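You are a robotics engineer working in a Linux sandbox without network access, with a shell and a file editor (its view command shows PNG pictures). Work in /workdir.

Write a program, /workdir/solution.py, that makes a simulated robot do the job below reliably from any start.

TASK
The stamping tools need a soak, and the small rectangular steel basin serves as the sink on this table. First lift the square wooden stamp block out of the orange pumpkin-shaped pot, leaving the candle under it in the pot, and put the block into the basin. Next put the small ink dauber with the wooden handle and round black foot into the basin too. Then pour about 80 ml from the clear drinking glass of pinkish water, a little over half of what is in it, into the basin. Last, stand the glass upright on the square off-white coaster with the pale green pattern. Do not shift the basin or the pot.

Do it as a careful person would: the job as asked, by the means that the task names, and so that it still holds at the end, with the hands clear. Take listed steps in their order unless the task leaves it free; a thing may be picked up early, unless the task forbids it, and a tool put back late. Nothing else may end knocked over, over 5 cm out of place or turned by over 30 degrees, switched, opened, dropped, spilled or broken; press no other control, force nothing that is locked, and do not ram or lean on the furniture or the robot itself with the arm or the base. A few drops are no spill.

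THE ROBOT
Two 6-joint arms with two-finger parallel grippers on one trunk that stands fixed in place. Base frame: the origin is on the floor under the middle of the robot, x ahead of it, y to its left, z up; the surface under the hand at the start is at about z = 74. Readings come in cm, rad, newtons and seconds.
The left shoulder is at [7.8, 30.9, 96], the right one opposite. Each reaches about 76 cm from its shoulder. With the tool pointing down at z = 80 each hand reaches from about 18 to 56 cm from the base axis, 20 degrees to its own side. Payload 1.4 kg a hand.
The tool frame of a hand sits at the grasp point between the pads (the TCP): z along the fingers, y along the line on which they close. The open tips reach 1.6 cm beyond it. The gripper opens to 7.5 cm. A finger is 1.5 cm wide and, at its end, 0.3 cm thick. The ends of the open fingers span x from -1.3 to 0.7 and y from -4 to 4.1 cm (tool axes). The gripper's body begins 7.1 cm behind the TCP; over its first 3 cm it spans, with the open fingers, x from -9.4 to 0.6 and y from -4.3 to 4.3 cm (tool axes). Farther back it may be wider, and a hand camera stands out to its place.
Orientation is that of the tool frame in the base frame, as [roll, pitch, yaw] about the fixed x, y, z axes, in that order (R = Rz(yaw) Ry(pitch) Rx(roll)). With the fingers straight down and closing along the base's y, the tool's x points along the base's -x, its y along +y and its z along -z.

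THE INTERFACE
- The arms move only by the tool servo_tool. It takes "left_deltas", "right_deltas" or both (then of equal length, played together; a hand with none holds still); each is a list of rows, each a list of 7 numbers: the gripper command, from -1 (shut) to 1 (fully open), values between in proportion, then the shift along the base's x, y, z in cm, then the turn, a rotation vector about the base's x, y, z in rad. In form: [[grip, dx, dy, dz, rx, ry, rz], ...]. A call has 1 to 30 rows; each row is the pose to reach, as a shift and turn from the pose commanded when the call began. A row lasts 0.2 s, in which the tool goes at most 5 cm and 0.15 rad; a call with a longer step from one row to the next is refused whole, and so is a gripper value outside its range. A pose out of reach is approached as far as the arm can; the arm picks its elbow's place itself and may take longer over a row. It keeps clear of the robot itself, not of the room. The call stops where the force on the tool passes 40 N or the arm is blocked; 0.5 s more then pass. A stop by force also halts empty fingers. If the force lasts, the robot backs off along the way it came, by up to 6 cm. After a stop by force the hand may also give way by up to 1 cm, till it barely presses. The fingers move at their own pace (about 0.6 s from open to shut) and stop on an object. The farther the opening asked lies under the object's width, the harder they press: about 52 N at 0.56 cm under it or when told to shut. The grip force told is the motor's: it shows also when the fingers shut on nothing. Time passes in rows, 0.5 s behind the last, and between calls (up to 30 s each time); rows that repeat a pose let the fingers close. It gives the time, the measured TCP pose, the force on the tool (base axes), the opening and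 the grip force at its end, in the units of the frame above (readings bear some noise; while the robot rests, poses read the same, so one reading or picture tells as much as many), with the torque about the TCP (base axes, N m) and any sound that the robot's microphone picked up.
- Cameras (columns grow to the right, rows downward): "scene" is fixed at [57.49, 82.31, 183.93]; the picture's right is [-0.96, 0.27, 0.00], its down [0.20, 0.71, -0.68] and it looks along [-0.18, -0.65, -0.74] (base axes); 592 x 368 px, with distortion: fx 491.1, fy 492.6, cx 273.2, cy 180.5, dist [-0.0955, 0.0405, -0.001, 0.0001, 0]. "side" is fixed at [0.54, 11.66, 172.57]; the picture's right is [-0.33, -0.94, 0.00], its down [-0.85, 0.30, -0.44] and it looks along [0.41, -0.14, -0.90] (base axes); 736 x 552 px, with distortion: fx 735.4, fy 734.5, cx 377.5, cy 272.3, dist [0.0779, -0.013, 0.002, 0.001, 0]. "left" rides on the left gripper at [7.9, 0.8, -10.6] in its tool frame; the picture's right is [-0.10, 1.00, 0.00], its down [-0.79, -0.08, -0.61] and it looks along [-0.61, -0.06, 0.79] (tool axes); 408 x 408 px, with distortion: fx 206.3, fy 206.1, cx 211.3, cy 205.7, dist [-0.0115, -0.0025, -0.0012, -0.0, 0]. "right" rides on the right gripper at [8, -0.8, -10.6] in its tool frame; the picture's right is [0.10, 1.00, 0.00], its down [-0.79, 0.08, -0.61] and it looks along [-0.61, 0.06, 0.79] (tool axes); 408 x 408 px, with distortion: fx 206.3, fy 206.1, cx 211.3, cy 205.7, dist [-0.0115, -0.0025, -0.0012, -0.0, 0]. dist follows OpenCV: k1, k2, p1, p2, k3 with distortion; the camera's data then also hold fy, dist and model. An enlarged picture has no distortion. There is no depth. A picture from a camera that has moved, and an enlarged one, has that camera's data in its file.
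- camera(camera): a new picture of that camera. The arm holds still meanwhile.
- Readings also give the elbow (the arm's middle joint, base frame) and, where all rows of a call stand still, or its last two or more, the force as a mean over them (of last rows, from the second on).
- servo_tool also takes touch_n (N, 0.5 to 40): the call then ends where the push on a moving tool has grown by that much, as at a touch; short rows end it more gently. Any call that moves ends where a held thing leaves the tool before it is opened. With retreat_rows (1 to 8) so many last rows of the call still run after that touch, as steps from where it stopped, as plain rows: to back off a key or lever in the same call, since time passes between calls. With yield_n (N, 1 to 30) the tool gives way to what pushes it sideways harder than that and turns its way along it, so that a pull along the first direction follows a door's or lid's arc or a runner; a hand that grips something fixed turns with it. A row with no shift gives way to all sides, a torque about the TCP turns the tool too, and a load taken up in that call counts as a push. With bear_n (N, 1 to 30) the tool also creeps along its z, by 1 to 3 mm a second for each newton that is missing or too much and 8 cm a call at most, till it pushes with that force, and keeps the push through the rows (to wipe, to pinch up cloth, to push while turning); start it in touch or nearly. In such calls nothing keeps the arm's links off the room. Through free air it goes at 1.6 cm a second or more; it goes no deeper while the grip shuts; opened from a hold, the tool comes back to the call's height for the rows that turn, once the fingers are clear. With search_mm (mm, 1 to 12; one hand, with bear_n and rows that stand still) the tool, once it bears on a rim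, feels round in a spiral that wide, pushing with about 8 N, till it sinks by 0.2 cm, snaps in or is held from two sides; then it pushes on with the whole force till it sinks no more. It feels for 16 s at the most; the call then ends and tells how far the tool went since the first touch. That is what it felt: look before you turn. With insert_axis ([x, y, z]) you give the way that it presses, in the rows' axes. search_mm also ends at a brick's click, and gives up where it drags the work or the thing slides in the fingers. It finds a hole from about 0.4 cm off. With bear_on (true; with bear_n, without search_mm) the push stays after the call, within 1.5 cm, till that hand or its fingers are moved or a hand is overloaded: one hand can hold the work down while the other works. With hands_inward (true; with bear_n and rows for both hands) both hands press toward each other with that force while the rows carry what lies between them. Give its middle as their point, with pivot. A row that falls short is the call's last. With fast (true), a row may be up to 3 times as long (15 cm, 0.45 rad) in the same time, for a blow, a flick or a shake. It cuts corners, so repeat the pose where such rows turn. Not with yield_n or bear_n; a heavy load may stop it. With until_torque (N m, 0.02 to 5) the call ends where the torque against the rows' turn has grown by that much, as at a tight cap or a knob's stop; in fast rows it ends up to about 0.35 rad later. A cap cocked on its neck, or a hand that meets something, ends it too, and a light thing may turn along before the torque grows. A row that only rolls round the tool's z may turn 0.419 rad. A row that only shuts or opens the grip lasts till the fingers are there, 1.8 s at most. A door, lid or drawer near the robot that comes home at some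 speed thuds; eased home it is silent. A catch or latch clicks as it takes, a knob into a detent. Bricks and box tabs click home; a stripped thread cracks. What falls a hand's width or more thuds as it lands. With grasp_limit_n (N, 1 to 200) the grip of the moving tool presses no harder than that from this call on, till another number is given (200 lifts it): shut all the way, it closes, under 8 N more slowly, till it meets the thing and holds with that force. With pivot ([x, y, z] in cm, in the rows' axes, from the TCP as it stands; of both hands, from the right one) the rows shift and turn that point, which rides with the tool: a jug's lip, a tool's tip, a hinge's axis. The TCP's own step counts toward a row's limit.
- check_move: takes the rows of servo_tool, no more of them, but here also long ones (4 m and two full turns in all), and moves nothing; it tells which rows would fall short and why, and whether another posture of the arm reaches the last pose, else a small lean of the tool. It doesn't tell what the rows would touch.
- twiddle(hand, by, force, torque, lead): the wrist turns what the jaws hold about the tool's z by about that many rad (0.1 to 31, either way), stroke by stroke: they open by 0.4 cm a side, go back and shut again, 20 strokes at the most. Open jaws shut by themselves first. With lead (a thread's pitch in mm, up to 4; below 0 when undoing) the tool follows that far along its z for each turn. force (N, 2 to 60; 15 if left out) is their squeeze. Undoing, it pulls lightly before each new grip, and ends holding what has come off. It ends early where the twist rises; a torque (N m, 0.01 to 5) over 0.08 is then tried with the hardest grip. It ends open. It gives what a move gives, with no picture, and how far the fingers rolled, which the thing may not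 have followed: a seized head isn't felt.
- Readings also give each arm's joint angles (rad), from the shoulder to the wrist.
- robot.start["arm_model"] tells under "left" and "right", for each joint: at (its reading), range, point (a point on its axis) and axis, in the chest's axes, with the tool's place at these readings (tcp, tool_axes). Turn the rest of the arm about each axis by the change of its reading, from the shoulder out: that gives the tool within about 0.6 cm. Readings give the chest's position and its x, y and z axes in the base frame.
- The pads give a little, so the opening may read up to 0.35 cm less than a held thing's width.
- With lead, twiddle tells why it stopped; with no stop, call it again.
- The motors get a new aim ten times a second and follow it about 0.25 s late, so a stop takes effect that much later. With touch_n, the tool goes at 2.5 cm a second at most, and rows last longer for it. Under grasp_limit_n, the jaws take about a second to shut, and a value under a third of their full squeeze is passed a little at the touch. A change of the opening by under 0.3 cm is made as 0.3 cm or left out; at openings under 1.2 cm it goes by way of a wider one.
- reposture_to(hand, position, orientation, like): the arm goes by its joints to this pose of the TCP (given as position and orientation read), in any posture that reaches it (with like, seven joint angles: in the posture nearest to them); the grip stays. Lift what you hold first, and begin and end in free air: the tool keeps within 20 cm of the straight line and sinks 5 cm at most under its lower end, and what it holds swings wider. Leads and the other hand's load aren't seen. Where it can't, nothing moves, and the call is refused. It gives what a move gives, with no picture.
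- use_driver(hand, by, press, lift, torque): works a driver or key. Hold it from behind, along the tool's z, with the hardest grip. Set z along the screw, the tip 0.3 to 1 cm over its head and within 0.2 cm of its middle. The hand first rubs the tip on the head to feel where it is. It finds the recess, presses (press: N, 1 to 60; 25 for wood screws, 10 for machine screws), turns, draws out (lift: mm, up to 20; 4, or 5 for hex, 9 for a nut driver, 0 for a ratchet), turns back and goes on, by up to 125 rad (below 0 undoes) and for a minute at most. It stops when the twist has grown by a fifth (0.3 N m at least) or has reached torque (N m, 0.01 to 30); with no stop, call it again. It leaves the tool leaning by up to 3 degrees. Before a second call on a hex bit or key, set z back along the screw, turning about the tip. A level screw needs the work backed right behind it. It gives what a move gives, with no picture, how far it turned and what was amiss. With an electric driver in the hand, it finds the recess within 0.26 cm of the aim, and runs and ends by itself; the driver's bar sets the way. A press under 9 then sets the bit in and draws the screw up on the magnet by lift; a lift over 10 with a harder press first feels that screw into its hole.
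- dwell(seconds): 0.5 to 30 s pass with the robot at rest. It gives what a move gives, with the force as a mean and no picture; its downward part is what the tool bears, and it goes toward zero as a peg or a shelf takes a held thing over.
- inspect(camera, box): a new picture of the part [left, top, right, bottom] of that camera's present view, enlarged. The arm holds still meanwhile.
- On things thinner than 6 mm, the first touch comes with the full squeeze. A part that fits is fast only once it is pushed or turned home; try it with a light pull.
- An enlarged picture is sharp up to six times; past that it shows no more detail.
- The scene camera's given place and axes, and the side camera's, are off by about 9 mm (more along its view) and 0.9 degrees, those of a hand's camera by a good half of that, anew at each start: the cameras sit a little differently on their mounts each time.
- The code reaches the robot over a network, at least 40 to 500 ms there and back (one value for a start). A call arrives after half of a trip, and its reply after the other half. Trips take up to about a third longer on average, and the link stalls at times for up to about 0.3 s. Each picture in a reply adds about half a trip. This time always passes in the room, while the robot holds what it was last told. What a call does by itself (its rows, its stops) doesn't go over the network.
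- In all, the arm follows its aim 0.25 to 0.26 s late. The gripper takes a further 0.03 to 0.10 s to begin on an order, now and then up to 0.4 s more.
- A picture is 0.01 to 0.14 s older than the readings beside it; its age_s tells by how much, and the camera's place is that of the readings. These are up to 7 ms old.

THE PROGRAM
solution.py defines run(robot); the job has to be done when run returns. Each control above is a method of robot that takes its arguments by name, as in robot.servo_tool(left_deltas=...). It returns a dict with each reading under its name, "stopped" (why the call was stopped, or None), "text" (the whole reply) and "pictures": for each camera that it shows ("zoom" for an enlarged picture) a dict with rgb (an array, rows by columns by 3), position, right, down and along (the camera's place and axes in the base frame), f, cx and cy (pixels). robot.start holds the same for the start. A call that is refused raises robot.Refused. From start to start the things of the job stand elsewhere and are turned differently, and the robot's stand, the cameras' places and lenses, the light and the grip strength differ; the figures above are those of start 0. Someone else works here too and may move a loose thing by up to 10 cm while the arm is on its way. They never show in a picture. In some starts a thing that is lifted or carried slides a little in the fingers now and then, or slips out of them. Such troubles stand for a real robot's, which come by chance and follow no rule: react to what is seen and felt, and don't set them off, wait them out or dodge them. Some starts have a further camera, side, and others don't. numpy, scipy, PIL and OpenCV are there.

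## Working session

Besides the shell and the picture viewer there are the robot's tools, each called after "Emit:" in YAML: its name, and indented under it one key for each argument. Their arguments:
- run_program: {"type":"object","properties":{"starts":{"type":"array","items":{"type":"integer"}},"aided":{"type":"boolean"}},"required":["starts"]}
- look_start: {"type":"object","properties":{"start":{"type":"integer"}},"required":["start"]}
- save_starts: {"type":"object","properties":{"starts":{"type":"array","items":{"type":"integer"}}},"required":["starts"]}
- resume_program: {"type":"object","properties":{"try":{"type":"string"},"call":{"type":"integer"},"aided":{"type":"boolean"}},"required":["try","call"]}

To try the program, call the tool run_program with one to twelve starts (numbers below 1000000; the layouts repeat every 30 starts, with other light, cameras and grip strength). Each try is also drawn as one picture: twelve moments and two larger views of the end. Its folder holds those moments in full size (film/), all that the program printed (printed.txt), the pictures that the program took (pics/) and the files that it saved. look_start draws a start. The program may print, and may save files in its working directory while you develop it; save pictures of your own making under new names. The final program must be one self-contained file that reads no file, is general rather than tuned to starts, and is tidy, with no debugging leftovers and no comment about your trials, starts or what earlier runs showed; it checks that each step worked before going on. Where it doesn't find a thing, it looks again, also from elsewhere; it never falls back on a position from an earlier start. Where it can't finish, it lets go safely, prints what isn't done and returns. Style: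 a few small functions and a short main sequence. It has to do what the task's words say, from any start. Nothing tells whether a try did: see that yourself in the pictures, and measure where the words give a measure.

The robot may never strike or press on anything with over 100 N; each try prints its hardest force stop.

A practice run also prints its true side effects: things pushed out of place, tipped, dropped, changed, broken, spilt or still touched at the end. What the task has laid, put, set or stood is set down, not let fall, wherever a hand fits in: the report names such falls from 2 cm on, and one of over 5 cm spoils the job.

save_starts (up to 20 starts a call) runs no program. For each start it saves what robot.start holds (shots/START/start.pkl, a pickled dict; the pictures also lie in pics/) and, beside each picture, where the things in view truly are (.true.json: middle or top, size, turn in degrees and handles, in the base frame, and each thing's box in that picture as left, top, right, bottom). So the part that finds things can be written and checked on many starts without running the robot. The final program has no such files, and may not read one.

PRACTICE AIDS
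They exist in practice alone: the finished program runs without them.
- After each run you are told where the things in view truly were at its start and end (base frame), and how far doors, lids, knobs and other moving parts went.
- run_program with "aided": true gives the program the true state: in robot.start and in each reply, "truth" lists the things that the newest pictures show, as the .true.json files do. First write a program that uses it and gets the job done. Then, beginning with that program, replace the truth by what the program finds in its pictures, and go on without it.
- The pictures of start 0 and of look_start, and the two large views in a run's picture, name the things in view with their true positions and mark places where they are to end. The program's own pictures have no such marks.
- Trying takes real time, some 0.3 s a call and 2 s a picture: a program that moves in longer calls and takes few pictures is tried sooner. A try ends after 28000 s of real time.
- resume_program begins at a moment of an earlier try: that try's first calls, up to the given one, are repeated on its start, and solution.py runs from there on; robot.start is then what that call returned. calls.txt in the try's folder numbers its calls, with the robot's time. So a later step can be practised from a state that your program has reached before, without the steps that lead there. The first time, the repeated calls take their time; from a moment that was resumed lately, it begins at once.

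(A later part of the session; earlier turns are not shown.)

```bash
cd /workdir && wc -l src/*.py && cat src/30_world.py
```

```text
  111 src/10_geometry.py
   36 src/15_joints.py
  313 src/20_vision.py
   50 src/25_water.py
  209 src/30_world.py
  206 src/40_plan.py
  168 src/50_arm.py
  284 src/60_steps.py
  171 src/90_dev.py
 1548 total
# ---------------------------------------------------------------- where things are

HANDS = ("left", "right")
EYES = (*HANDS, "side", "scene")
# What things lie in or on: half length, half width, and the height at which they rest there.
HOLDERS = {"pot": (6, 6, 7.5), "basin": (7, 4.5, 0.7), "coaster": (4.5, 4.5, 0.6)}
HELD_BY = {"block": ("pot", "basin"), "dauber": ("basin",), "glass": ("coaster",)}
# How far (degrees) each joint may be from its reading, and the turn after which a thing fits the same way.
JOINT_ERRORS = (0.5, 0.5, 0.5, 2.2, 2.2, 2.2)
PERIOD = {"block": 90, "basin": 180, "coaster": 90}
# The least score of a find, and how well it tells distance (as a share of it), tilt and turn (degrees).
SIGHTING = {"pot": (0.45, 0.025, 999, 999), "dauber": (0.5, 0.025, 999, 999), "coaster": (0.37, 0.012, 1.5, 1.2),
            "basin": (0.42, 0.008, 1.5, 1), "glass": (0.28, 0.015, 999, 999), "block": (0.46, 0.02, 999, 2)}
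# The x at which the table's front edge is sought, from far to near.
EDGES = np.arange(38, 20, -0.25)


def spreads(shift, rise, tilt, spin):
    """The six variances of a pose."""
    return np.square([shift, shift, rise, *np.radians([tilt, tilt, spin])])


class World:
    """A Kalman filter over the poses of the things and over the errors of the hands and cameras."""

    def __init__(self):
        self.eyes, self.arms = {}, []
        self.at, self.errors = {}, {eye: np.zeros(12) for eye in EYES}
        self.edge, self.full, self.water = EDGES.min(), None, None
        self.slots = {name: 12 * k + np.arange(12 if name in EYES else 6) for k, name in enumerate([*EYES, *OUTLINES])}
        self.cover = np.zeros((12 * len(self.slots),) * 2)
        for eye in EYES:
            place = spreads(0.6, 0.6 if eye in HANDS else 1.2, 0.9, 0.9)
            self.loosen(eye, np.r_[place, np.radians(JOINT_ERRORS) ** 2])

    @property
    def clear(self):
        """The spans in x and y of the table's clear part."""
        return np.array([(self.edge, self.edge + 37), (-46, 36)])

    def loosen(self, name, spread):
        slot = self.slots[name][:len(spread)]
        self.cover[slot, slot] += spread

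    def corrected(self, eye, reads):
        """The true poses for these readings."""
        return nudged(reads, self.errors[eye] @ leverage(eye, reads))

    def reading(self, eye, tools):
        """The readings for these true poses."""
        return nudged(tools, -self.errors[eye] @ leverage(eye, tools))

    def over(self, holder, points):
        if holder not in self.at:
            return False
        local = (points - spot(self.at[holder])) @ self.at[holder][:3, :3]
        return (np.abs(local[..., :2]) < HOLDERS[holder][:2]).all(-1)

    def within(self, name, holder):
        return name in self.at and self.over(holder, spot(self.at[name]))

    def resting(self, name, x, y):
        """The points at which the thing would come to rest at these places."""
        heights = [self.over(holder, xyz(x, y, TABLE)) * HOLDERS[holder][2] for holder in HELD_BY.get(name, ())]
        return xyz(x, y, TABLE + sum(heights))

    def put(self, name, frame, doubt):
        """Stands the thing on whatever lies below the frame."""
        self.at[name] = yawed(self.resting(name, *spot(frame)[:2]), yaw_of(frame))
        self.cover[self.slots[name]] = self.cover[:, self.slots[name]] = 0
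        self.loosen(name, spreads(doubt, 0.1, 0, 5 * doubt))

    def aim(self, view):
        view.camera = self.corrected(view.eye, view.read) @ view.mount

    def misfit(self, name, seen, view):
        """How a sighting differs from the expected one, the slope of that over all errors, and its weight."""
        middle, period = pose(OUTLINES[name].middle), PERIOD.get(name, 1)
        seen = seen @ yawed((0, 0, 0), period * round((yaw_of(self.at[name]) - yaw_of(seen)) / period)) @ middle
        sight, levers = spot(inverse(seen) @ view.camera), leverage(view.eye, view.read)

        def gap(step):
            camera = nudged(view.read, (self.errors[view.eye] + step[:12]) @ levers) @ view.mount
            miss = inverse(seen) @ view.camera @ inverse(camera) @ nudged(self.at[name], step[12:]) @ middle
            return np.r_[spot(miss), turn_between(pose(), miss)]

        miss, slope = gap(np.zeros(18)), np.zeros((6, len(self.cover)))
        slots = np.r_[self.slots[view.eye], self.slots[name]]
        slope[:, slots] = np.transpose([gap(step) - miss for step in 1e-4 * np.eye(18)]) / 1e-4
        _, share, tilt, spin = SIGHTING[name]
        pixel = np.linalg.norm(sight) / view.lens[0, 0]
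        blur = 0.05 + (0.6 + 0.8 * (name in ("pot", "dauber"))) * pixel
        noise = np.diag(spreads(blur, blur, tilt * (1 + 6 * pixel), spin * (1 + 6 * pixel)))
        noise[:3, :3] += (share + 0.05 * pixel) ** 2 * np.outer(sight, sight)
        return miss, slope, inverse(slope @ self.cover @ slope.T + noise)

    def expects(self, name, seen, view):
        """Whether the sighting agrees with what is known."""
        if name not in self.at:
            return False
        miss, _, weight = self.misfit(name, seen, view)
        return miss @ weight @ miss < 20

    def take_in(self, name, seen, view):
        """Brings everything up to date; a thing seen where it wasn't expected has been moved."""
        if not self.expects(name, seen, view):
            self.put(name, seen, 10)
        miss, slope, weight = self.misfit(name, seen, view)
        gain = self.cover @ slope.T @ weight
        self.cover -= gain @ slope @ self.cover
        steps = {key: -(gain @ miss)[slot] for key, slot in self.slots.items()}
        self.errors = {eye: errors + steps[eye] for eye, errors in self.errors.items()}
        self.at = {key: nudged(frame, steps[key]) for key, frame in self.at.items()}
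        self.aim(view)


def around(frame, reach):
    return spot(frame)[:2, None] + (-reach, reach)


class Eye:
    """A camera that finds things. On a hand, told and mount are its pose in the tool frame, as told and as measured."""

    def __init__(self, robot, world, name):
        self.robot, self.world, self.name = robot, world, name
        self.told = self.mount = pose()
        self.load, self.white = None, np.log(np.full(3, 190.0))
        world.eyes[name] = self

    def mask(self, view):
        """A fixed camera has nothing of its own in the way."""

    def view_of(self, picture):
        view = View(picture)
        view.eye, view.read, view.mount = self.name, view.camera @ inverse(self.told), self.mount
        self.world.aim(view)
        self.mask(view)
        return view

    def view(self):
        view = self.view_of(self.robot.camera(camera=self.name)["pictures"][self.name])
        view.white = self.white = view.table_colour(self.white)
        return view

    def zoom(self, view, points):
        """An enlarged picture of these points."""
        pixels, size = view.pixels(points), np.array(view.rgb.shape[1::-1])
        half = np.minimum(size * max(0.12, 0.68 * (np.ptp(pixels, axis=0) / size).max()), size / 2)
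        middle = np.clip((pixels.min(0) + pixels.max(0)) / 2, half, size - half)
        box = [int(edge) for edge in (*(middle - half), *(middle + half))]
        close = self.view_of(self.robot.inspect(camera=self.name, box=box)["pictures"]["zoom"])
        rays = xyz(*choices(*np.linspace((20, 20), size - 20, 15).T), 1) @ inverse(close.lens).T
        spots = carried(close.camera, 30 * rays)
        exposure = close.colours(close.pixels(spots), 1) - view.colours(view.pixels(spots), 1)
        close.white = view.white + np.median(exposure, 0)
        return close

    def unblocked(self, view, name):
        """The coaster is sought only round the glass, which bends the sight of it."""
        if name == "coaster" and "glass" in self.world.at:
            return view.without(HULLS["glass"], self.world.at["glass"])
        return view

    def seek(self, view, name, area, guess, benefit):
        places = self.world.resting(name, *choices(*(np.arange(low, high + 0.1, GRAIN[name]) for low, high in area)))
        return search(self.unblocked(view, name), name, places, guess, benefit)

    def confirm(self, view, name, frame):
        """Checks a find in an enlarged picture, and takes it in if it holds."""
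        close = self.zoom(view, carried(frame, HULLS[name]))
        reach, benefit = (2.5, 0.8) if self.world.expects(name, frame, view) else (7 * GRAIN[name], 0)
        frame, score = self.seek(close, name, around(frame, reach), frame, benefit)
        if score > SIGHTING[name][0]:
            self.world.take_in(name, frame, close)
            self.world.aim(view)
        return score > SIGHTING[name][0]

    def find(self, view, name, wanted):
        """Seeks a thing where it should be, and a wanted one farther off too; tells whether it was found."""
        world, least, fits = self.world, SIGHTING[name][0], []
        if name in world.at:
            fits.append(self.seek(view, name, around(world.at[name], 3), world.at[name], 0.8))
            fits = [fit for fit in fits if world.expects(name, fit[0], view)]
        if wanted:
            area = around(world.at[name], 13) if name in world.at else world.clear
            fits.append(self.seek(view, name, np.clip(area, *world.clear.T[..., None]), pose(), 0))
        frame, score = max(fits, key=lambda fit: fit[1], default=(None, 0))
        if wanted and score > 0.55 * least and self.confirm(view, name, frame):
            return True
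        if score > 1.1 * least and world.expects(name, frame, view):
            world.take_in(name, frame, view)
            return True
        return False

    def look(self, *wanted):
        """Takes a picture; gives those of the wanted things that it shows."""
        view = self.view()
        for name in [name for name, frame in self.world.at.items() if view.overlooks(name, frame, 0.95)]:
            if name not in wanted:
                self.find(view, name, False)
        return [name for name in wanted if self.find(view, name, True)]

    def find_table_edge(self):
        """The shelves, and the end of the table's clear part, lie at known distances behind its front edge."""
        view, yaws = self.view(), np.arange(-4, 4.1, 0.5)
        scores = np.max([view.score(TABLE_EDGE, yawed(xyz(EDGES, 0, TABLE), yaw), 3) for yaw in yaws], 0)
        if found := scores.max() > 0.4:
            self.world.edge = EDGES[np.argmax(scores > 0.8 * scores.max())] - 0.3
        return found
```

```bash
cd /workdir && cat src/40_plan.py src/60_steps.py
```

```text
# ---------------------------------------------------------------- planning
# Poses are chosen from many candidates by a risk that grows as a joint nears its end or as the hand
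# or its load nears something in the room.

HOPELESS = 100
# Things as upright solids: half length, half width, rounding and height.
SOLIDS = [("pot", 0, 0, 9.2, 9), ("pot", 0, 0, 7.8, 11.6), ("basin", 6.3, 3.8, 1.2, 6), ("glass", 0, 0, 4, 9.2),
          ("dauber", 0, 0, 1.7, 1.3), ("dauber", 0, 0, 1.2, 7), ("block", 1.8, 1.8, 0.2, 2.4)]
HOLLOWS = {"pot": [(0, 0, 5.9, 11.6)], "basin": [(6.2, 3.7, 1.1, 6), (5.9, 3.4, 1.0, 2.2)]}
# A finger from tip to root: z, its front and back x, and its thickness.
FINGER_CUTS = [(1.6, 0.7, -1, 0.3), (0.8, 0.7, -1.7, 0.4), (0, 0.7, -2.3, 0.5), (-1, 0.7, -3.4, 0.7),
               (-2, 0.8, -4.7, 1.05), (-3, 0.9, -6, 1.4), (-4, 1, -9.4, 1.8), (-5, 1, -9.4, 2.1),
               (-6.5, 1.1, -9.4, 2.2)]
# The gripper's body and its camera as balls: middle and radius.
BODY = np.array([(x, y, -8.6, 1.5) for x in (-0.7, -8) for y in (-3, 3)]
                + [(-4.4, 0, -13, 3.5), (8, 0, -10.6, 2.4), (4, 0, -12.5, 2.2)])


def finger_points(width):
    points = np.array([(x, width / 2 + thick, z) for z, front, back, thick in FINGER_CUTS
                       for x in (front, (front + back) / 2, back)])
    return np.concatenate([points, points * (1, -1, 1)])


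def gaps(world, points, skip=(), inside=None):
    """How far the points are from each obstacle; with inside, they must keep within that thing's hollow."""
    x, y, z = points[..., 0] - world.edge, points[..., 1], points[..., 2]
    shelves = np.maximum(30 - x + np.clip(0.2 * (118 - z), 0, 1.5), 108.8 - z)
    boxes = np.max([36 - x, z - 91.5, -10 - y], 0)
    back, trunk = np.maximum(41.5 - x, z - 84), np.maximum(points[..., 0] - 15, z - 92)
    found = [z - TABLE + 1.2, shelves, boxes, back, trunk]
    solids = [(name, 1, *size) for name, *size in SOLIDS if name in world.at and name not in (*skip, inside)]
    hollows = [(inside, -1, *size) for size in HOLLOWS.get(inside, [])]
    for name, sign, half_x, half_y, radius, top in solids + hollows:
        local = (points - spot(world.at[name])) @ world.at[name][:3, :3]
        beyond = np.abs(local[..., :2]) - (half_x, half_y)
        level = np.linalg.norm(np.maximum(beyond, 0), axis=-1) + np.minimum(beyond.max(-1), 0) - radius
        found.append(np.maximum(sign * level, local[..., 2] - top))
    return np.array(found)


def steep(value):
    return np.exp(np.minimum(value, 4)) * np.maximum(value - 3, 1)


def risk(arm, tools, width, load=None, skip=(), inside=None, margin=0.6):
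    """About 1 for a pose that just keeps its margins, and far more for one that doesn't."""
    room, joints, axes = arm_shape(arm.name, arm.world.reading(arm.name, tools))
    motors = joints[..., [3, 4, 4, 4], :] + [[0], [0], [6], [10.5]] * axes[..., 4:5, :]
    points = finger_points(width)
    if load:
        points, skip = np.concatenate([points, carried(load[1], HULLS[load[0]])]), (*skip, load[0])
    fingers = gaps(arm.world, carried(tools, points), skip, inside).min(-1)
    balls, radii = np.concatenate([carried(tools, BODY[:, :3]), motors], -2), np.r_[BODY[:, 3], [3.4] * 4]
    clear = np.concatenate([fingers, (gaps(arm.world, balls, skip) - radii).min(-1)])
    return steep((margin - clear) / (0.2 + margin / 4)).sum(0) + steep((0.07 - room) / 0.045)


def raised(tools, height, back=0):
    """The poses moved up, and back along their heading."""
    ahead = np.cross(tools[..., :3, 1], UP)
    return pose(np.asarray(height, float)[..., None] * UP - np.asarray(back, float)[..., None] * unit(ahead)) @ tools


def between(start, end, shares):
    """Poses on the straight way, whose heading swings by way of straight ahead."""
    swing = heading_of(end) - heading_of(start)
    rest = turn_between(yawed((0, 0, 0), swing) @ start, end)
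    frames = yawed((0, 0, 0), (shares - 1) * swing) @ pose(turn=np.outer(shares - 1, rest)) @ end
    frames[:, :3, 3] = spot(start) + np.outer(shares, spot(end) - spot(start))
    return frames


def route(arm, goal):
    """Waypoints to the goal: across at the height and the distance from the robot that are safest."""
    start, options = arm.tool, []
    for top, pull, side in zip(*choices([0, 88, 91, 94, 97, 101, 105], [0, 4, 9, 15], [-8, 0, 8])):
        vias = [pose((-pull, side, max(top - spot(end)[2], 0))) @ end for end in (start, goal)]
        legs = list(zip([start, *vias], [*vias, goal]))
        tools = np.concatenate([between(*ends, np.arange(1, n + 1) / n) for ends, n in zip(legs, (5, 14, 5))])
        length = sum(np.linalg.norm(spot(b) - spot(a)) for a, b in legs)
        options.append((risk(arm, tools[:-1], arm.width, arm.load, margin=1.8).sum() + 0.04 * length, vias))
    return [*min(options, key=lambda option: option[0])[1], goal]


def viewpoint(arm, name, goal, tried=()):
    """A pose near the goal from which the camera looks down on the thing; after vain tries, a new and wider view."""
    thing = arm.world.at[name]
    up, back, side, dip, swing = choices(np.arange(2, 23, 2.5), np.arange(-3, 19, 3), np.arange(-9, 10, 3),
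                                         [0, 11, 22], [-35, 0, 35])
    tools = raised(goal, up, back) @ pose(xyz(0, side, 0), xyz(0, np.radians(dip), 0))
    tools = yawed(spot(thing), swing) @ pose(-spot(thing)) @ tools
    cameras = spot(tools @ arm.mount)
    sight = cameras - carried(thing, OUTLINES[name].middle[None])
    points = np.concatenate([1.15 * HULLS[name], arc(3 + 5 * len(tried), 2, count=18)])
    costs = risk(arm, tools, arm.width, arm.load, margin=2.2) + np.maximum(TABLE + 13 - spot(tools)[:, 2], 0)
    costs += 12 * (1 - arm.blank_view().shows(points, inverse(tools) @ thing))
    costs += 8 * np.maximum(0.68 - unit(sight)[:, 2], 0) + 0.08 * np.linalg.norm(sight, axis=1)
    costs += 0.02 * dip + 0.015 * np.abs(swing)
    for tool in tried:
        costs += np.maximum(5 - 0.5 * np.linalg.norm(cameras - spot(tool @ arm.mount), axis=1), 0)
    return tools[np.argmin(costs)]


# For each thing: the height at which it is held, the spot on the pads, the opening to come in with,
# the least and the greatest width of a good grip, how far it is lifted, and the opening to let go with.
Grip = namedtuple("Grip", "height pad opening least most lift release")
GRIPS = {"block": Grip(1.8, (-0.3, 0, 0.7), 5.8, 3.4, 4.6, 6.5, 4.7),
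         "dauber": Grip(5.4, (-0.3, 0, 0.7), 4.8, 1.5, 2.7, 4.0, 3.2),
         "glass": Grip(6.75, (0, 0, 0), 3.8, 0.5, 1.3, 3.0, 3.8)}
# The glass's curved wall holds the fingers the farther apart, the deeper they sit on it.
EMPTY, LOOSE = 0.12, 0.35
# How high the hand waits over a grip, and how high above the table a load waits over the basin.
HOVER, OVER_BASIN = 4.0, 8.0
HEADINGS = np.arange(0, 360, 10.0)
# How high above the table each thing is let go in the end; the block floats, so it need only dip into the water.
RESTS = {"block": 1.9, "dauber": 0.4, "glass": 0.6}
LIP = np.array([3.9, 0, 9.2])


def hold(name, pitch, side=0):
    """The thing's pose in the tool frame; the glass is pinched by the wall on that side of it."""
    grip = GRIPS[name]
    at = xyz(0, 3.65 * side, grip.height) + abs(side) * xyz((pitch - 48) / 50, 0, pitch / 33)
    return inverse(tool_pose(at, 0, pitch) @ pose(np.negative(grip.pad)))


def cheapest(costs, *options):
    """A plan: the least of the costs, followed by the poses that go with it."""
    best = np.argmin(costs)
    return (costs[best], *(option[best] for option in options))


def awkward(arm, tools):
    """A slight preference for headings along the arm."""
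    along = unit((spot(tools) - SHOULDERS[arm.name]) * (1, 1, 0))
    return 0.5 * (1 - (np.cross(tools[..., :3, 1], UP) * along).sum(-1))


def plan_pick(arm, name, held):
    world, grip = arm.world, GRIPS[name]
    headings = yaw_of(world.at[name]) + np.arange(0, 360, 90) if name == "block" else HEADINGS
    tools = yawed(spot(world.at[name]), headings) @ inverse(held)
    inside = next((vessel for vessel in HOLLOWS if world.within(name, vessel)), None)
    costs = sum(risk(arm, raised(tools, up), grip.opening, None, [name], inside) for up in (0, max(HOVER, grip.lift)))
    return cheapest(costs + awkward(arm, tools), tools)


def plan_into_basin(arm, name, held):
    """The block goes near the middle and the dauber towards a corner, out of the water's way."""
    u, v, heading = choices(np.arange(-4.5, 4.6, 0.9), np.arange(-2.1, 2.2, 0.7), HEADINGS)
    at = carried(arm.world.at["basin"], xyz(u, v, RESTS[name]))
    tools, width, hover = yawed(at, heading) @ inverse(held), GRIPS[name].most, OVER_BASIN - RESTS[name]
    costs = sum(risk(arm, raised(tools, up), width, (name, held), inside="basin") for up in (0, hover))
    return cheapest(costs + awkward(arm, tools) + (0 if name == "block" else 1.2 - 0.6 * np.abs(v)), tools)


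def plan_onto_coaster(arm, held):
    tools = yawed(spot(arm.world.at["coaster"]) + RESTS["glass"] * UP, HEADINGS) @ inverse(held)
    costs = sum(risk(arm, raised(tools, up), GRIPS["glass"].opening, ("glass", held)) for up in (0, 4))
    return cheapest(costs + awkward(arm, tools), tools)


def pouring(spout, turn, tilt, held):
    """The tool pose that tips the glass along the spout's x, its lip above the spout and its foot level with it.

    The glass starts out higher, for the arm sags as it begins to swing.
    """
    height = LIP[2] * np.cos(np.radians(tilt)) + np.maximum(2.2 - tilt / 20, 0)
    lift = pose(xyz(0, 0, height), xyz(0, np.radians(tilt), 0))
    return spout @ lift @ pose(-LIP) @ yawed((0, 0, 0), turn) @ inverse(held)


def plan_pour(arm, held):
    """Water creeps back along the glass, so all of its underside has to be over the basin."""
    world, pinch = arm.world, spot(inverse(held))
    way, skew, v, aside, low = choices([0, 180], np.arange(-30, 31, 10), [-1, 0, 1], np.arange(-72, 73, 12), [7.5, 9])
    turn = 180 - np.degrees(np.arctan2(pinch[1], pinch[0])) + aside
    spouts = world.at["basin"] @ yawed((0, 0, 0), way) @ yawed(xyz(0, v, low), skew) @ pose((3.4, 0, 0))
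    drips = carried(spouts, line((2, 0, 0), (-8.7, 0, 0), 12))
    margin = ((7.3, 4.8) - np.abs(carried(inverse(world.at["basin"]), drips)[..., :2])).min((1, 2))
    costs = 2 * steep((1.3 - margin) / 0.5) + 0.1 * low + 0.003 * np.abs(aside)
    if world.within("dauber", "basin"):
        to_dauber = np.linalg.norm((drips - spot(world.at["dauber"]))[..., :2], axis=-1).min(1)
        costs += steep((1.8 - to_dauber) / 0.6)
    for tilt in (0, 30, 52, 69):
        costs += risk(arm, pouring(spouts, turn, tilt, held), 1, ("glass", held), margin=0.9)
    return cheapest(costs, pouring(spouts, turn, 0, held), spouts)


def choose_grip(arms, name):
    """The arm and the hold with which the thing is best taken and then brought where it must go."""
    options = []
    for arm in arms:
        for pitch, side in zip(*choices(np.arange(10, 66, 5), [-1, 1] if name == "glass" else [0])):
            held = hold(name, pitch, side)
            cost = plan_pick(arm, name, held)[0] + ((pitch - 20) / 20) ** 2
            if cost < min([HOPELESS, *(option[0] for option in options)]):
                cost += (plan_pour(arm, held)[0] + plan_onto_coaster(arm, held)[0] if side
                         else plan_into_basin(arm, name, held)[0])
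                options.append((cost, arm, held))
    if not options:
        raise Trouble(f"the {name} is out of reach")
    return min(options, key=lambda option: option[0])[1:]


# ---------------------------------------------------------------- the job

LOOKOUTS = [("right", tool_pose((31, -12, 105), 8, 18)), ("left", tool_pose((32, 14, 106), -12, 20)),
            ("right", tool_pose((37, -16, 106), 0, 28)), ("right", tool_pose((30, -20, 98), 0, 10)),
            ("side", None), ("scene", None)]
WOOD_IN_BASIN = [(xyz(*choices(np.arange(-7, 7.1, 0.25), np.arange(-4.5, 4.6, 0.25), 6)), (*WOOD[:2], 0.02))]
DOSE = 80


def park(world, but=None):
    for arm in world.arms:
        if arm is not but and moved(arm.tool, PARK[arm.name], 12, 12):
            arm.travel(PARK[arm.name], 3)


def lookouts(world, first=0):
    """The free cameras one after the other, each brought to where it overlooks the table."""
    for name, place in LOOKOUTS[first:]:
        eye = world.eyes.get(name)
        if eye and not eye.load:
            if place is not None:
                park(world, eye)
                eye.travel(place, 3)
            yield eye


def survey(world, *names):
    """Looks from one place after the other until all of these things are known."""
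    for eye in lookouts(world):
        eye.look(*(name for name in names if name not in world.at))
        if all(name in world.at for name in names):
            return
    raise Trouble(f"not found: {', '.join(name for name in names if name not in world.at)}")


def find_again(world, name):
    """Seeks a thing afresh, all over the table."""
    known = world.at.pop(name)
    try:
        survey(world, name)
    finally:
        world.at.setdefault(name, known)


def look_round(world):
    if not any(eye.find_table_edge() for eye in lookouts(world)):
        raise Trouble("the table's edge doesn't show")
    survey(world, "pot", "basin", "dauber", "glass", "coaster")
    world.put("block", world.at["pot"], 8)
    next(lookouts(world, 1)).look("block")


def approach(arm, name, plan, hover):
    """Brings the hand over the plan's first pose, looking twice on the way; gives its poses as last corrected."""
    world, tried = arm.world, []
    pairs = [(holder, "block") for holder in HELD_BY["block"] if world.within("block", holder)]
    wanted, doubted = next((pair for pair in pairs if name in pair), [name]), False
    for _ in range(5):
        known, (cost, *poses) = dict(world.at), plan()
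        if cost > HOPELESS:
            raise Trouble(f"the hand can't get at the {name}")
        arm.travel(viewpoint(arm, name, poses[0], tried))
        if name not in arm.look(*wanted):
            tried.append(arm.tool)
            continue
        if moved(known[name], world.at[name], 3.5, 360):
            raise Trouble(f"the {name} is not where it was")
        if any(moved(known[thing], world.at[thing], 2, 8 if thing == name else 360) for thing in wanted):
            known, poses = dict(world.at), plan()[1:]
        arm.travel(raised(world.at[name] @ inverse(known[name]) @ poses[0], hover), 1)
        if arm.verify(name) or doubted:
            return world.at[name] @ inverse(known[name]) @ np.array(poses)
        doubted = True
    find_again(world, name)
    raise Trouble(f"the {name} was lost from sight")


def close_on(arm, name, goal):
    """Lowers the fingers round the thing and shuts them; their width tells whether they must sit higher or deeper."""
    world, grip = arm.world, GRIPS[name]
    for _ in range(3):
        arm.grip(grip.opening)
        arm.descend(goal, 1.8, 0)
        if name == "glass":
            goal = inverse(world.at[name]) @ goal
            arm.verify(name)
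            goal = world.at[name] @ goal
            if moved(goal, arm.tool, 0.9, 6):
                arm.descend(goal, 1.8, 0)
            arm.ease(goal, -0.4, 3)
        arm.grip(0)
        if grip.least < arm.width < grip.most:
            return
        if arm.width < EMPTY:
            break
        goal = raised(goal, 0.5 if arm.width > grip.most else -0.4)
    arm.grip(grip.opening)
    arm.withdraw(HOVER)
    raise Trouble(f"the fingers missed the {name}")


def pick_up(world, name):
    """Gives the arm that holds the thing, after taking it if none does."""
    for arm in world.arms:
        if arm.load:
            return arm
    arm, held = choose_grip(world.arms, name)
    park(world, arm)
    close_on(arm, name, *approach(arm, name, lambda: plan_pick(arm, name, held), HOVER))
    arm.origin = world.at.pop(name)
    arm.load = name, inverse(arm.tool) @ arm.origin
    arm.ease(raised(arm.tool, GRIPS[name].lift), 1.8, None)
    if name == "glass":
        arm.review_hold()
    return arm


def set_down(arm, goal):
    """Lowers the load until it rests, lets go of it, and draws back to where it can be seen."""
    name, held = arm.load
    if name == "glass":
        arm.review_hold()
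        goal = goal @ held @ inverse(arm.load[1])
    arm.descend(goal, 3, 1.3)
    arm.ease(goal, -0.6, 2)
    if name != "block":
        arm.ease(raised(goal, -1.5), -0.5, 1)
    arm.unload(0.8)
    arm.grip(max(GRIPS[name].release, arm.width + 0.6))
    arm.withdraw(5.5)
    arm.opening = OPEN
    arm.travel(viewpoint(arm, name, arm.tool))


def put_back(arm):
    goal = arm.origin @ inverse(arm.load[1])
    arm.travel(raised(goal, GRIPS[arm.load[0]].lift))
    set_down(arm, goal)


def check_pinch(arm):
    if arm.width < LOOSE:
        put_back(arm)
        raise Trouble("the glass slid in the fingers and has to be taken anew")


def into_basin(world, name):
    """Puts the thing into the basin, and checks that its wood shows there."""
    if not world.within(name, "basin"):
        arm = pick_up(world, name)
        set_down(arm, *approach(arm, "basin", lambda: plan_into_basin(arm, *arm.load), OVER_BASIN - RESTS[name]))
    arm = min(world.arms, key=lambda arm: distance(arm.tool, world.at["basin"])[0])
    arm.travel(viewpoint(arm, "basin", arm.tool))
    if "basin" not in arm.look("basin", "block"):
        raise Trouble("the basin doesn't show")
    view = arm.view()
    if name != "block":
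        view = view.without(HULLS["block"], world.at["block"])
    if view.likeness(WOOD_IN_BASIN, world.at["basin"]) < 1:
        find_again(world, name)
        raise Trouble(f"the {name} doesn't show in the basin")


def water_held(arm, expected):
    """The ml in the glass that the hand holds."""
    for _ in range(3):
        arm.robot.dwell(seconds=1)
        view = arm.review_hold()
        water, score = water_in(view, arm.tool @ arm.load[1], expected)
        if score > 0.65:
            return water
        arm.move(raised(arm.tool, 0.5, 2))
    raise Trouble("the water doesn't show in the glass")


def tip(arm, spout, onset, tilt):
    """Tips the glass over the spout as far as the tilt, and rights it again; gives the tilt that it reached."""
    held = arm.load[1]
    turn = yaw_of(arm.tool @ held) - yaw_of(spout)

    def reached():
        ahead, _, up = (inverse(spout) @ arm.tool @ held)[:3, 2]
        return np.degrees(np.arctan2(ahead, up))

    def swing(end, step, rest=0):
        """Gives the tilt that it got to; an arm that is told to be blocked has been there, and has sagged since."""
        tilts = np.linspace(reached(), end, int(abs(end - reached()) / step) + 2)[1:]
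        arm.follow(pouring(spout, turn, np.r_[tilts, [end] * rest], held))
        return end if arm.reply["stopped"] else reached()

    arm.move(pouring(spout, turn, 0, held))
    try:
        for end in (12, 26, onset - 6):
            swing(end, 3.5)
        most = swing(tilt - 2.5, 1.3)
        for _ in range(8):
            if most < tilt - 0.5:
                most = swing(min(most + 2, tilt), 1, 2)
        return max(most, swing(most, 1, 8))
    finally:
        if arm.load:
            swing(20, 3)
            swing(0, 3)
            arm.move(pouring(spout, turn, 0, held), within=0.8)


def pour(world):
    """Pours a little short of the dose, reads the level, and makes up what is missing."""
    arm = pick_up(world, "glass")
    check_pinch(arm)
    held = arm.load[1]
    _, spout = approach(arm, "basin", lambda: plan_pour(arm, held), 0)
    world.water = water_held(arm, world.water or 1.75 * DOSE)
    if moved(held, arm.load[1], 2, 10):
        raise Trouble("the glass has swung in the fingers, so the pour is planned anew")
    world.full = world.full or world.water
    keep, offset = world.full - DOSE, -3
    for _ in range(5):
        if world.water > keep + 5:
            check_pinch(arm)
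            reached = tip(arm, spout, tilt_keeping(world.water), tilt_keeping(keep) + offset)
            world.water = water_held(arm, min(world.water, keep + 10))
            offset = 0.8 * np.clip(reached - tilt_keeping(world.water), -8, 12)
    if world.water > keep + 10:
        raise Trouble("too little water comes out")


def onto_coaster(world):
    """Stands the glass on the coaster, and checks that all of its foot is on it."""
    arm = pick_up(world, "glass")
    set_down(arm, *approach(arm, "coaster", lambda: plan_onto_coaster(arm, arm.load[1]), HOVER))
    if not arm.look("glass") or not arm.verify("coaster"):
        raise Trouble("the glass doesn't show on the coaster")
    if distance(world.at["glass"], pose(0.6 * UP) @ world.at["coaster"])[0] > 1.8:
        raise Trouble("the glass stands too near the coaster's edge")


def recover(world):
    """Takes an empty hand back from where it failed, and opens it."""
    for arm in world.arms:
        if not arm.load and arm.opening < OPEN:
            name = min(world.at, key=lambda name: distance(arm.tool, world.at[name])[0])
            arm.travel(viewpoint(arm, name, arm.tool))
            arm.grip(OPEN)


def let_go(world):
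    """Puts whatever is still held back where it was taken from, and clears the hands away."""
    for arm in world.arms:
        if arm.load:
            put_back(arm)
    recover(world)
    park(world)


def persist(robot, world, step, *names):
    """Tries a step a few times, once of them with the thing put back first; tells whether it worked."""
    for prepare in (recover, recover, recover, let_go, recover, recover):
        try:
            prepare(world)
            step(world, *names)
            return True
        except (Trouble, robot.Refused) as trouble:
            print("Setback:", trouble)
    return False


def run(robot):
    world = World()
    world.arms = [Arm(robot, world, hand) for hand in HANDS]
    for camera in set(robot.start["pictures"]) & {"side", "scene"}:
        Eye(robot, world, camera)
    steps = [("finding the things", look_round),
             ("the block into the basin", into_basin, "block"),
             ("the dauber into the basin", into_basin, "dauber"),
             ("the pouring", pour),
             ("the glass onto the coaster", onto_coaster)]
    while steps and persist(robot, world, *steps[0][1:]):
        steps.pop(0)
    persist(robot, world, let_go)
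    if steps:
        print(f"Not done: {', '.join(step[0] for step in steps)}.")
    else:
        print(f"Done, with {world.full - world.water:.0f} ml poured.")
```

```bash
cd /workdir && cat src/50_arm.py src/10_geometry.py src/15_joints.py
```

```text
# ---------------------------------------------------------------- moving

OPEN = 7.5
PARK = {"left": tool_pose((24, 40, 104), 10, 10), "right": tool_pose((24, -40, 104), -10, 10)}


def distance(a, b):
    """How far two poses are apart, in cm and in degrees."""
    return np.linalg.norm(spot(a) - spot(b)), np.degrees(np.linalg.norm(turn_between(a, b)))


def moved(a, b, cm, degrees):
    return max(np.divide(distance(a, b), (cm, degrees))) > 1


def leg(start, end, pace):
    """The rows of a straight way that starts and stops gently."""
    swing = abs(heading_of(end) - heading_of(start))
    count = int(max(*np.divide(distance(start, end), (3, 4.5)), swing / 4.5) / pace) + 1
    shares = np.arange(1, count + 1) / count
    return between(start, end, shares ** 2 * (3 - 2 * shares))


class Arm(Eye):
    """An arm with the camera on its hand. Its poses are those of the true fingers, as far as they are known.

    Its load is the name of what it holds, with the pose of that in the tool frame; origin is where it was taken from.
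    """

    def __init__(self, robot, world, name):
        super().__init__(robot, world, name)
        self.reply, self.opening, self.origin = robot.start, OPEN, None
        view = View(robot.start["pictures"][name])
        (fingers,), (score,) = refine(view, OPEN_FINGERS, self.read[None], 0.6, (0, 0, 0), 25)
        self.told = inverse(self.read) @ view.camera
        self.mount = inverse(fingers) @ view.camera if score > 0.4 else self.told

    @property
    def read(self):
        turn = Rotation.from_euler("xyz", self.reply[f"{self.name}_orientation"])
        return pose(self.reply[f"{self.name}_position"], turn.as_rotvec())

    @property
    def tool(self):
        return self.world.corrected(self.name, self.read)

    @property
    def width(self):
        return self.reply[f"{self.name}_width"]

    def mask(self, view):
        tool = view.camera @ inverse(self.mount)
        view.hide_hand(tool, self.width)
        if self.load:
            view.hide(HULLS[self.load[0]], tool @ self.load[1])

    def view(self):
        """The soft arm goes on settling for a while after a move."""
        self.reply = self.robot.dwell(seconds=0.8)
        return super().view()

    def blank_view(self):
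        """What the camera has in view, in the tool's frame."""
        view = View(self.robot.start["pictures"][self.name])
        view.camera = self.mount
        self.mask(view)
        return view

    def follow(self, poses):
        """Runs through the poses, one to a row. A block without force is only the joints sticking."""
        poses = np.concatenate([[self.tool], leg(self.tool, poses[0], 1.3), poses[1:]])
        (start,), poses = np.split(self.world.reading(self.name, poses), [1])
        before, grip = self.read, 2 * self.opening / OPEN - 1
        for part in np.array_split(poses, -(-len(poses) // 30)):
            rows = [[grip, *(spot(row) - spot(start)), *turn_between(start, row)] for row in part]
            self.reply = self.robot.servo_tool(**{f"{self.name}_deltas": np.array(rows).tolist()})
            start = part[-1]
            if stopped := self.reply["stopped"]:
                break
        change = np.hypot(*np.divide(distance(before, self.read), (20, 50)))
        self.world.loosen(self.name, spreads(0.2, 0.2, 0.4, 0.4) * change ** 2)
        if self.load and self.width < EMPTY:
            raise Trouble(f"the {self.unload(4)} slipped out of the fingers")
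        if stopped and ("blocked" not in stopped or np.linalg.norm(self.reply[f"{self.name}_ft_force"]) > 27):
            raise Trouble(stopped)

    def unload(self, doubt):
        """Notes that the load has left the hand, and where it will have come to rest; gives its name."""
        (name, held), self.load = self.load, None
        self.world.put(name, self.tool @ held, doubt)
        return name

    def glide(self, *goals, pace=1.0):
        self.follow(np.concatenate([leg(start, end, pace) for start, end in zip([self.tool, *goals], goals)]))

    def settle(self, goal, within, pace=1.0):
        """Makes up for what the soft joints fall short."""
        for _ in range(2):
            if moved(self.tool, goal, within, 4 * within):
                self.glide(goal, pace=pace)

    def move(self, goal, within=1.5, pace=1.0):
        self.glide(goal, pace=pace)
        self.settle(goal, within, pace)

    def travel(self, goal, within=1.5):
        """Goes to the goal round whatever is in the way."""
        if moved(self.tool, goal, 2, 8):
            self.glide(*route(self, goal), pace=0.7 if self.load else 1.0)
            if self.reply["stopped"]:
                raise Trouble(self.reply["stopped"])
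            self.settle(goal, within, 0.7)

    def descend(self, goal, *heights):
        """The joints stick when they reverse, so the hand is set right in stages of one way down."""
        for height in heights:
            self.move(raised(goal, height), within=2, pace=0.3)

    def ease(self, goal, step, patience):
        """Goes up or down in steps, keeping the rest of the goal's pose, until it is there or has stuck so often."""
        stuck = 0
        for _ in range(15):
            gap = (spot(goal) - spot(self.tool))[2]
            if gap / step < 0.4 or stuck == patience:
                break
            self.glide(raised(goal, step - gap), pace=0.4)
            stuck = stuck + 1 if (gap - (spot(goal) - spot(self.tool))[2]) / step < 0.35 else 0

    def withdraw(self, height):
        """Goes straight up. The shoulder starts alone, for it sticks the longest and would let the hand swing back."""
        start = self.tool
        for _ in range(5):
            if spot(self.tool)[2] < spot(start)[2] + 0.25:
                _, points, axes = arm_shape(self.name, self.read)
                self.glide(pose(points[1], -0.02 * axes[1]) @ pose(-points[1]) @ self.tool)
        self.move(raised(start, height), pace=0.4)

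    def grip(self, opening):
        self.opening = opening
        self.follow(np.array([self.tool] * 2))

    def see_glass(self, expected):
        """A close picture of the glass between the fingers, with its pose in it, or None if it doesn't show."""
        view = self.zoom(self.view(), carried(expected, HULLS["glass"]))
        view.free[:] = 1
        view.hide_hand(self.tool, self.width)
        glass, score = fit_glass(view, expected)
        return view, glass if score > 0.5 else None

    def verify(self, name):
        """Corrects the place of a thing from close by; false if it should show there but doesn't."""
        if name == "glass":
            view, glass = self.see_glass(self.world.at[name])
            if found := glass is not None and self.world.expects(name, glass, view):
                self.world.take_in(name, glass, view)
            return found
        view, frame = self.unblocked(self.view(), name), self.world.at[name]
        if not view.overlooks(name, frame, 0.15) or self.find(view, name, False):
            return True
        _, (score,) = refine(view, OUTLINES[name], frame[None], 1.2)
        return score > 0.5 * view.shows(OUTLINES[name].points, frame)

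    def review_hold(self):
        """Measures anew how the glass hangs in the fingers; gives the picture."""
        view, glass = self.see_glass(self.tool @ self.load[1])
        if glass is not None:
            self.load = "glass", inverse(self.tool) @ glass
        return view
"""Puts the stamp block and the dauber into the basin, pours 80 ml on them, and stands the glass on its coaster.

Things are found by fitting their outlines to the pictures. A filter joins these sightings and learns from them how far
the hands truly are from their readings. Each grip and each place is planned round what has been seen, and looked at
again from close by before the hand goes down. Lengths are in cm. The main sequence is at the end.
"""
from collections import namedtuple
from copy import copy

import cv2
import numpy as np
from scipy import ndimage
from scipy.spatial.transform import Rotation

TABLE = 74.0
UP = np.array([0.0, 0.0, 1.0])


class Trouble(Exception):
    """A step that could not be done."""


# ---------------------------------------------------------------- poses
# A pose is a 4 x 4 matrix (cm); all of these also work on stacks of poses.

def xyz(x, y, z):
    """Points from coordinates, each a number or an array."""
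    return np.stack(np.broadcast_arrays(x, y, z), -1).astype(float)


def unit(vectors):
    return vectors / (np.linalg.norm(vectors, axis=-1, keepdims=True) + 1e-9)


def pose(at=(0, 0, 0), turn=(0, 0, 0)):
    """The pose with that origin and that rotation vector."""
    at, turn = np.broadcast_arrays(np.asarray(at, float), np.asarray(turn, float))
    out = np.zeros(at.shape[:-1] + (4, 4))
    out[..., :3, :3] = Rotation.from_rotvec(turn.reshape(-1, 3).copy()).as_matrix().reshape(at.shape + (3,))
    out[..., :3, 3], out[..., 3, 3] = at, 1
    return out


def yawed(at, degrees):
    return pose(at, xyz(0, 0, np.radians(degrees)))


def tool_pose(at, heading, pitch):
    """Fingers down, raised by pitch towards heading (degrees), closing along a level line."""
    return yawed(at, heading) @ pose(turn=xyz(0, np.pi - np.radians(pitch), 0))


def spot(frame):
    return frame[..., :3, 3]


def yaw_of(frame):
    return np.degrees(np.arctan2(frame[..., 1, 0], frame[..., 0, 0]))


def heading_of(tool):
    return np.degrees(np.arctan2(-tool[..., 0, 1], tool[..., 1, 1]))


def turn_between(a, b):
    return Rotation.from_matrix(b[:3, :3] @ a[:3, :3].T).as_rotvec()


def nudged(frames, step):
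    """The poses shifted and turned on the spot by the six numbers of the step, in the base's axes."""
    return pose(spot(frames) + step[..., :3], step[..., 3:]) @ pose(-spot(frames)) @ frames


def carried(frame, points):
    """Where points lie that ride with the frame."""
    return points @ np.swapaxes(frame[..., :3, :3], -1, -2) + frame[..., None, :3, 3]


def inverse(frame):
    return np.linalg.inv(frame)


def choices(*axes):
    """Every combination of the values, one array for each axis."""
    return [grid.ravel() for grid in np.meshgrid(*axes, indexing="ij")]


def arc(radius, z, start=0, end=350, count=36):
    angle = np.radians(np.linspace(start, end, count))
    return xyz(radius * np.cos(angle), radius * np.sin(angle), z)


def line(a, b, count=8):
    return np.linspace(a, b, count, dtype=float)


def sides(half_x, half_y, corner, z, count=10):
    """The four straight sides of a rounded rectangle, anticlockwise."""
    x, y = half_x - corner, half_y - corner
    return [line((half_x, -y, z), (half_x, y, z), count), line((x, half_y, z), (-x, half_y, z), count),
            line((-half_x, y, z), (-half_x, -y, z), count), line((-x, -half_y, z), (x, -half_y, z), count)]


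def rounded(half_x, half_y, corner, z, count=64):
    """Evenly spaced points round a rounded rectangle, anticlockwise."""
    ring = np.concatenate([arc(corner, z, 90 * k, 90 * k + 90, 6) + (x * (half_x - corner), y * (half_y - corner), 0)
                           for k, (x, y) in enumerate([(1, 1), (-1, 1), (-1, -1), (1, -1), (1, 1)])])[:25]
    way = np.r_[0, np.cumsum(np.linalg.norm(np.diff(ring, axis=0), axis=1))]
    return np.column_stack([np.interp(np.linspace(0, way[-1], count, endpoint=False), way, part) for part in ring.T])


# ---------------------------------------------------------------- the arm's joints

SHOULDERS = {"left": np.array([6, 30, 96.0]), "right": np.array([6, -30, 96.0])}
UPPER_ARM, FOREARM = 26.4, 25.22


def arm_shape(hand, tools):
    """For tool poses as read: the least room (rad) of any joint to its end, a point on each axis, and the axes."""
    x, z = tools[..., :3, 0], tools[..., :3, 2]
    wrist = spot(tools) - 16.66 * z - 4.4 * x
    out = unit((wrist - SHOULDERS[hand]) * (1, 1, 0))
    level, root = np.cross(UP, out), SHOULDERS[hand] + 2 * out
    pitch = np.arctan2((z * out).sum(-1), -z[..., 2])
    across = out * np.cos(pitch)[..., None] + UP * np.sin(pitch)[..., None]
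    knuckle = wrist - 7.38 * np.cross(level, across)
    ahead, rise = ((knuckle - root) * out).sum(-1), (knuckle - root)[..., 2]
    stretch = np.hypot(ahead, rise)
    bend = np.arccos(np.clip((stretch ** 2 - UPPER_ARM ** 2 - FOREARM ** 2) / (2 * UPPER_ARM * FOREARM), -1, 1))
    lean = np.arctan2(ahead, rise) - np.arctan2(FOREARM * np.sin(bend), UPPER_ARM + FOREARM * np.cos(bend))
    elbow = root + UPPER_ARM * (out * np.sin(lean)[..., None] + UP * np.cos(lean)[..., None])
    flex = np.pi - pitch - lean - bend - 0.24
    sway = np.arcsin(np.clip((z * level).sum(-1), -1, 1))
    roll = np.arccos(np.clip(-(across * x).sum(-1), -1, 1))
    room = np.min([(50.8 - stretch) / 12, 2.5 - bend, 1.53 - np.abs(flex), 1.3 - np.abs(sway), 2.05 - roll,
                   lean + 0.9, (ahead - 6) / 20], 0)
    points = np.broadcast_arrays(SHOULDERS[hand], root, elbow, knuckle, wrist, wrist)
    return room, np.stack(points, -2), np.stack(np.broadcast_arrays(UP, level, level, level, across, z), -2)


def leverage(eye, frames):
    """How a hand or a camera is shifted and turned by each of its errors: six of its place, six of its joints."""
    joints = np.zeros((6, 6))
    if eye in SHOULDERS:
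        _, points, axes = arm_shape(eye, frames)
        joints = np.concatenate([np.cross(axes, spot(frames)[..., None, :] - points), axes], -1)
    return np.concatenate([np.broadcast_to(np.eye(6), joints.shape), joints], -2)
```

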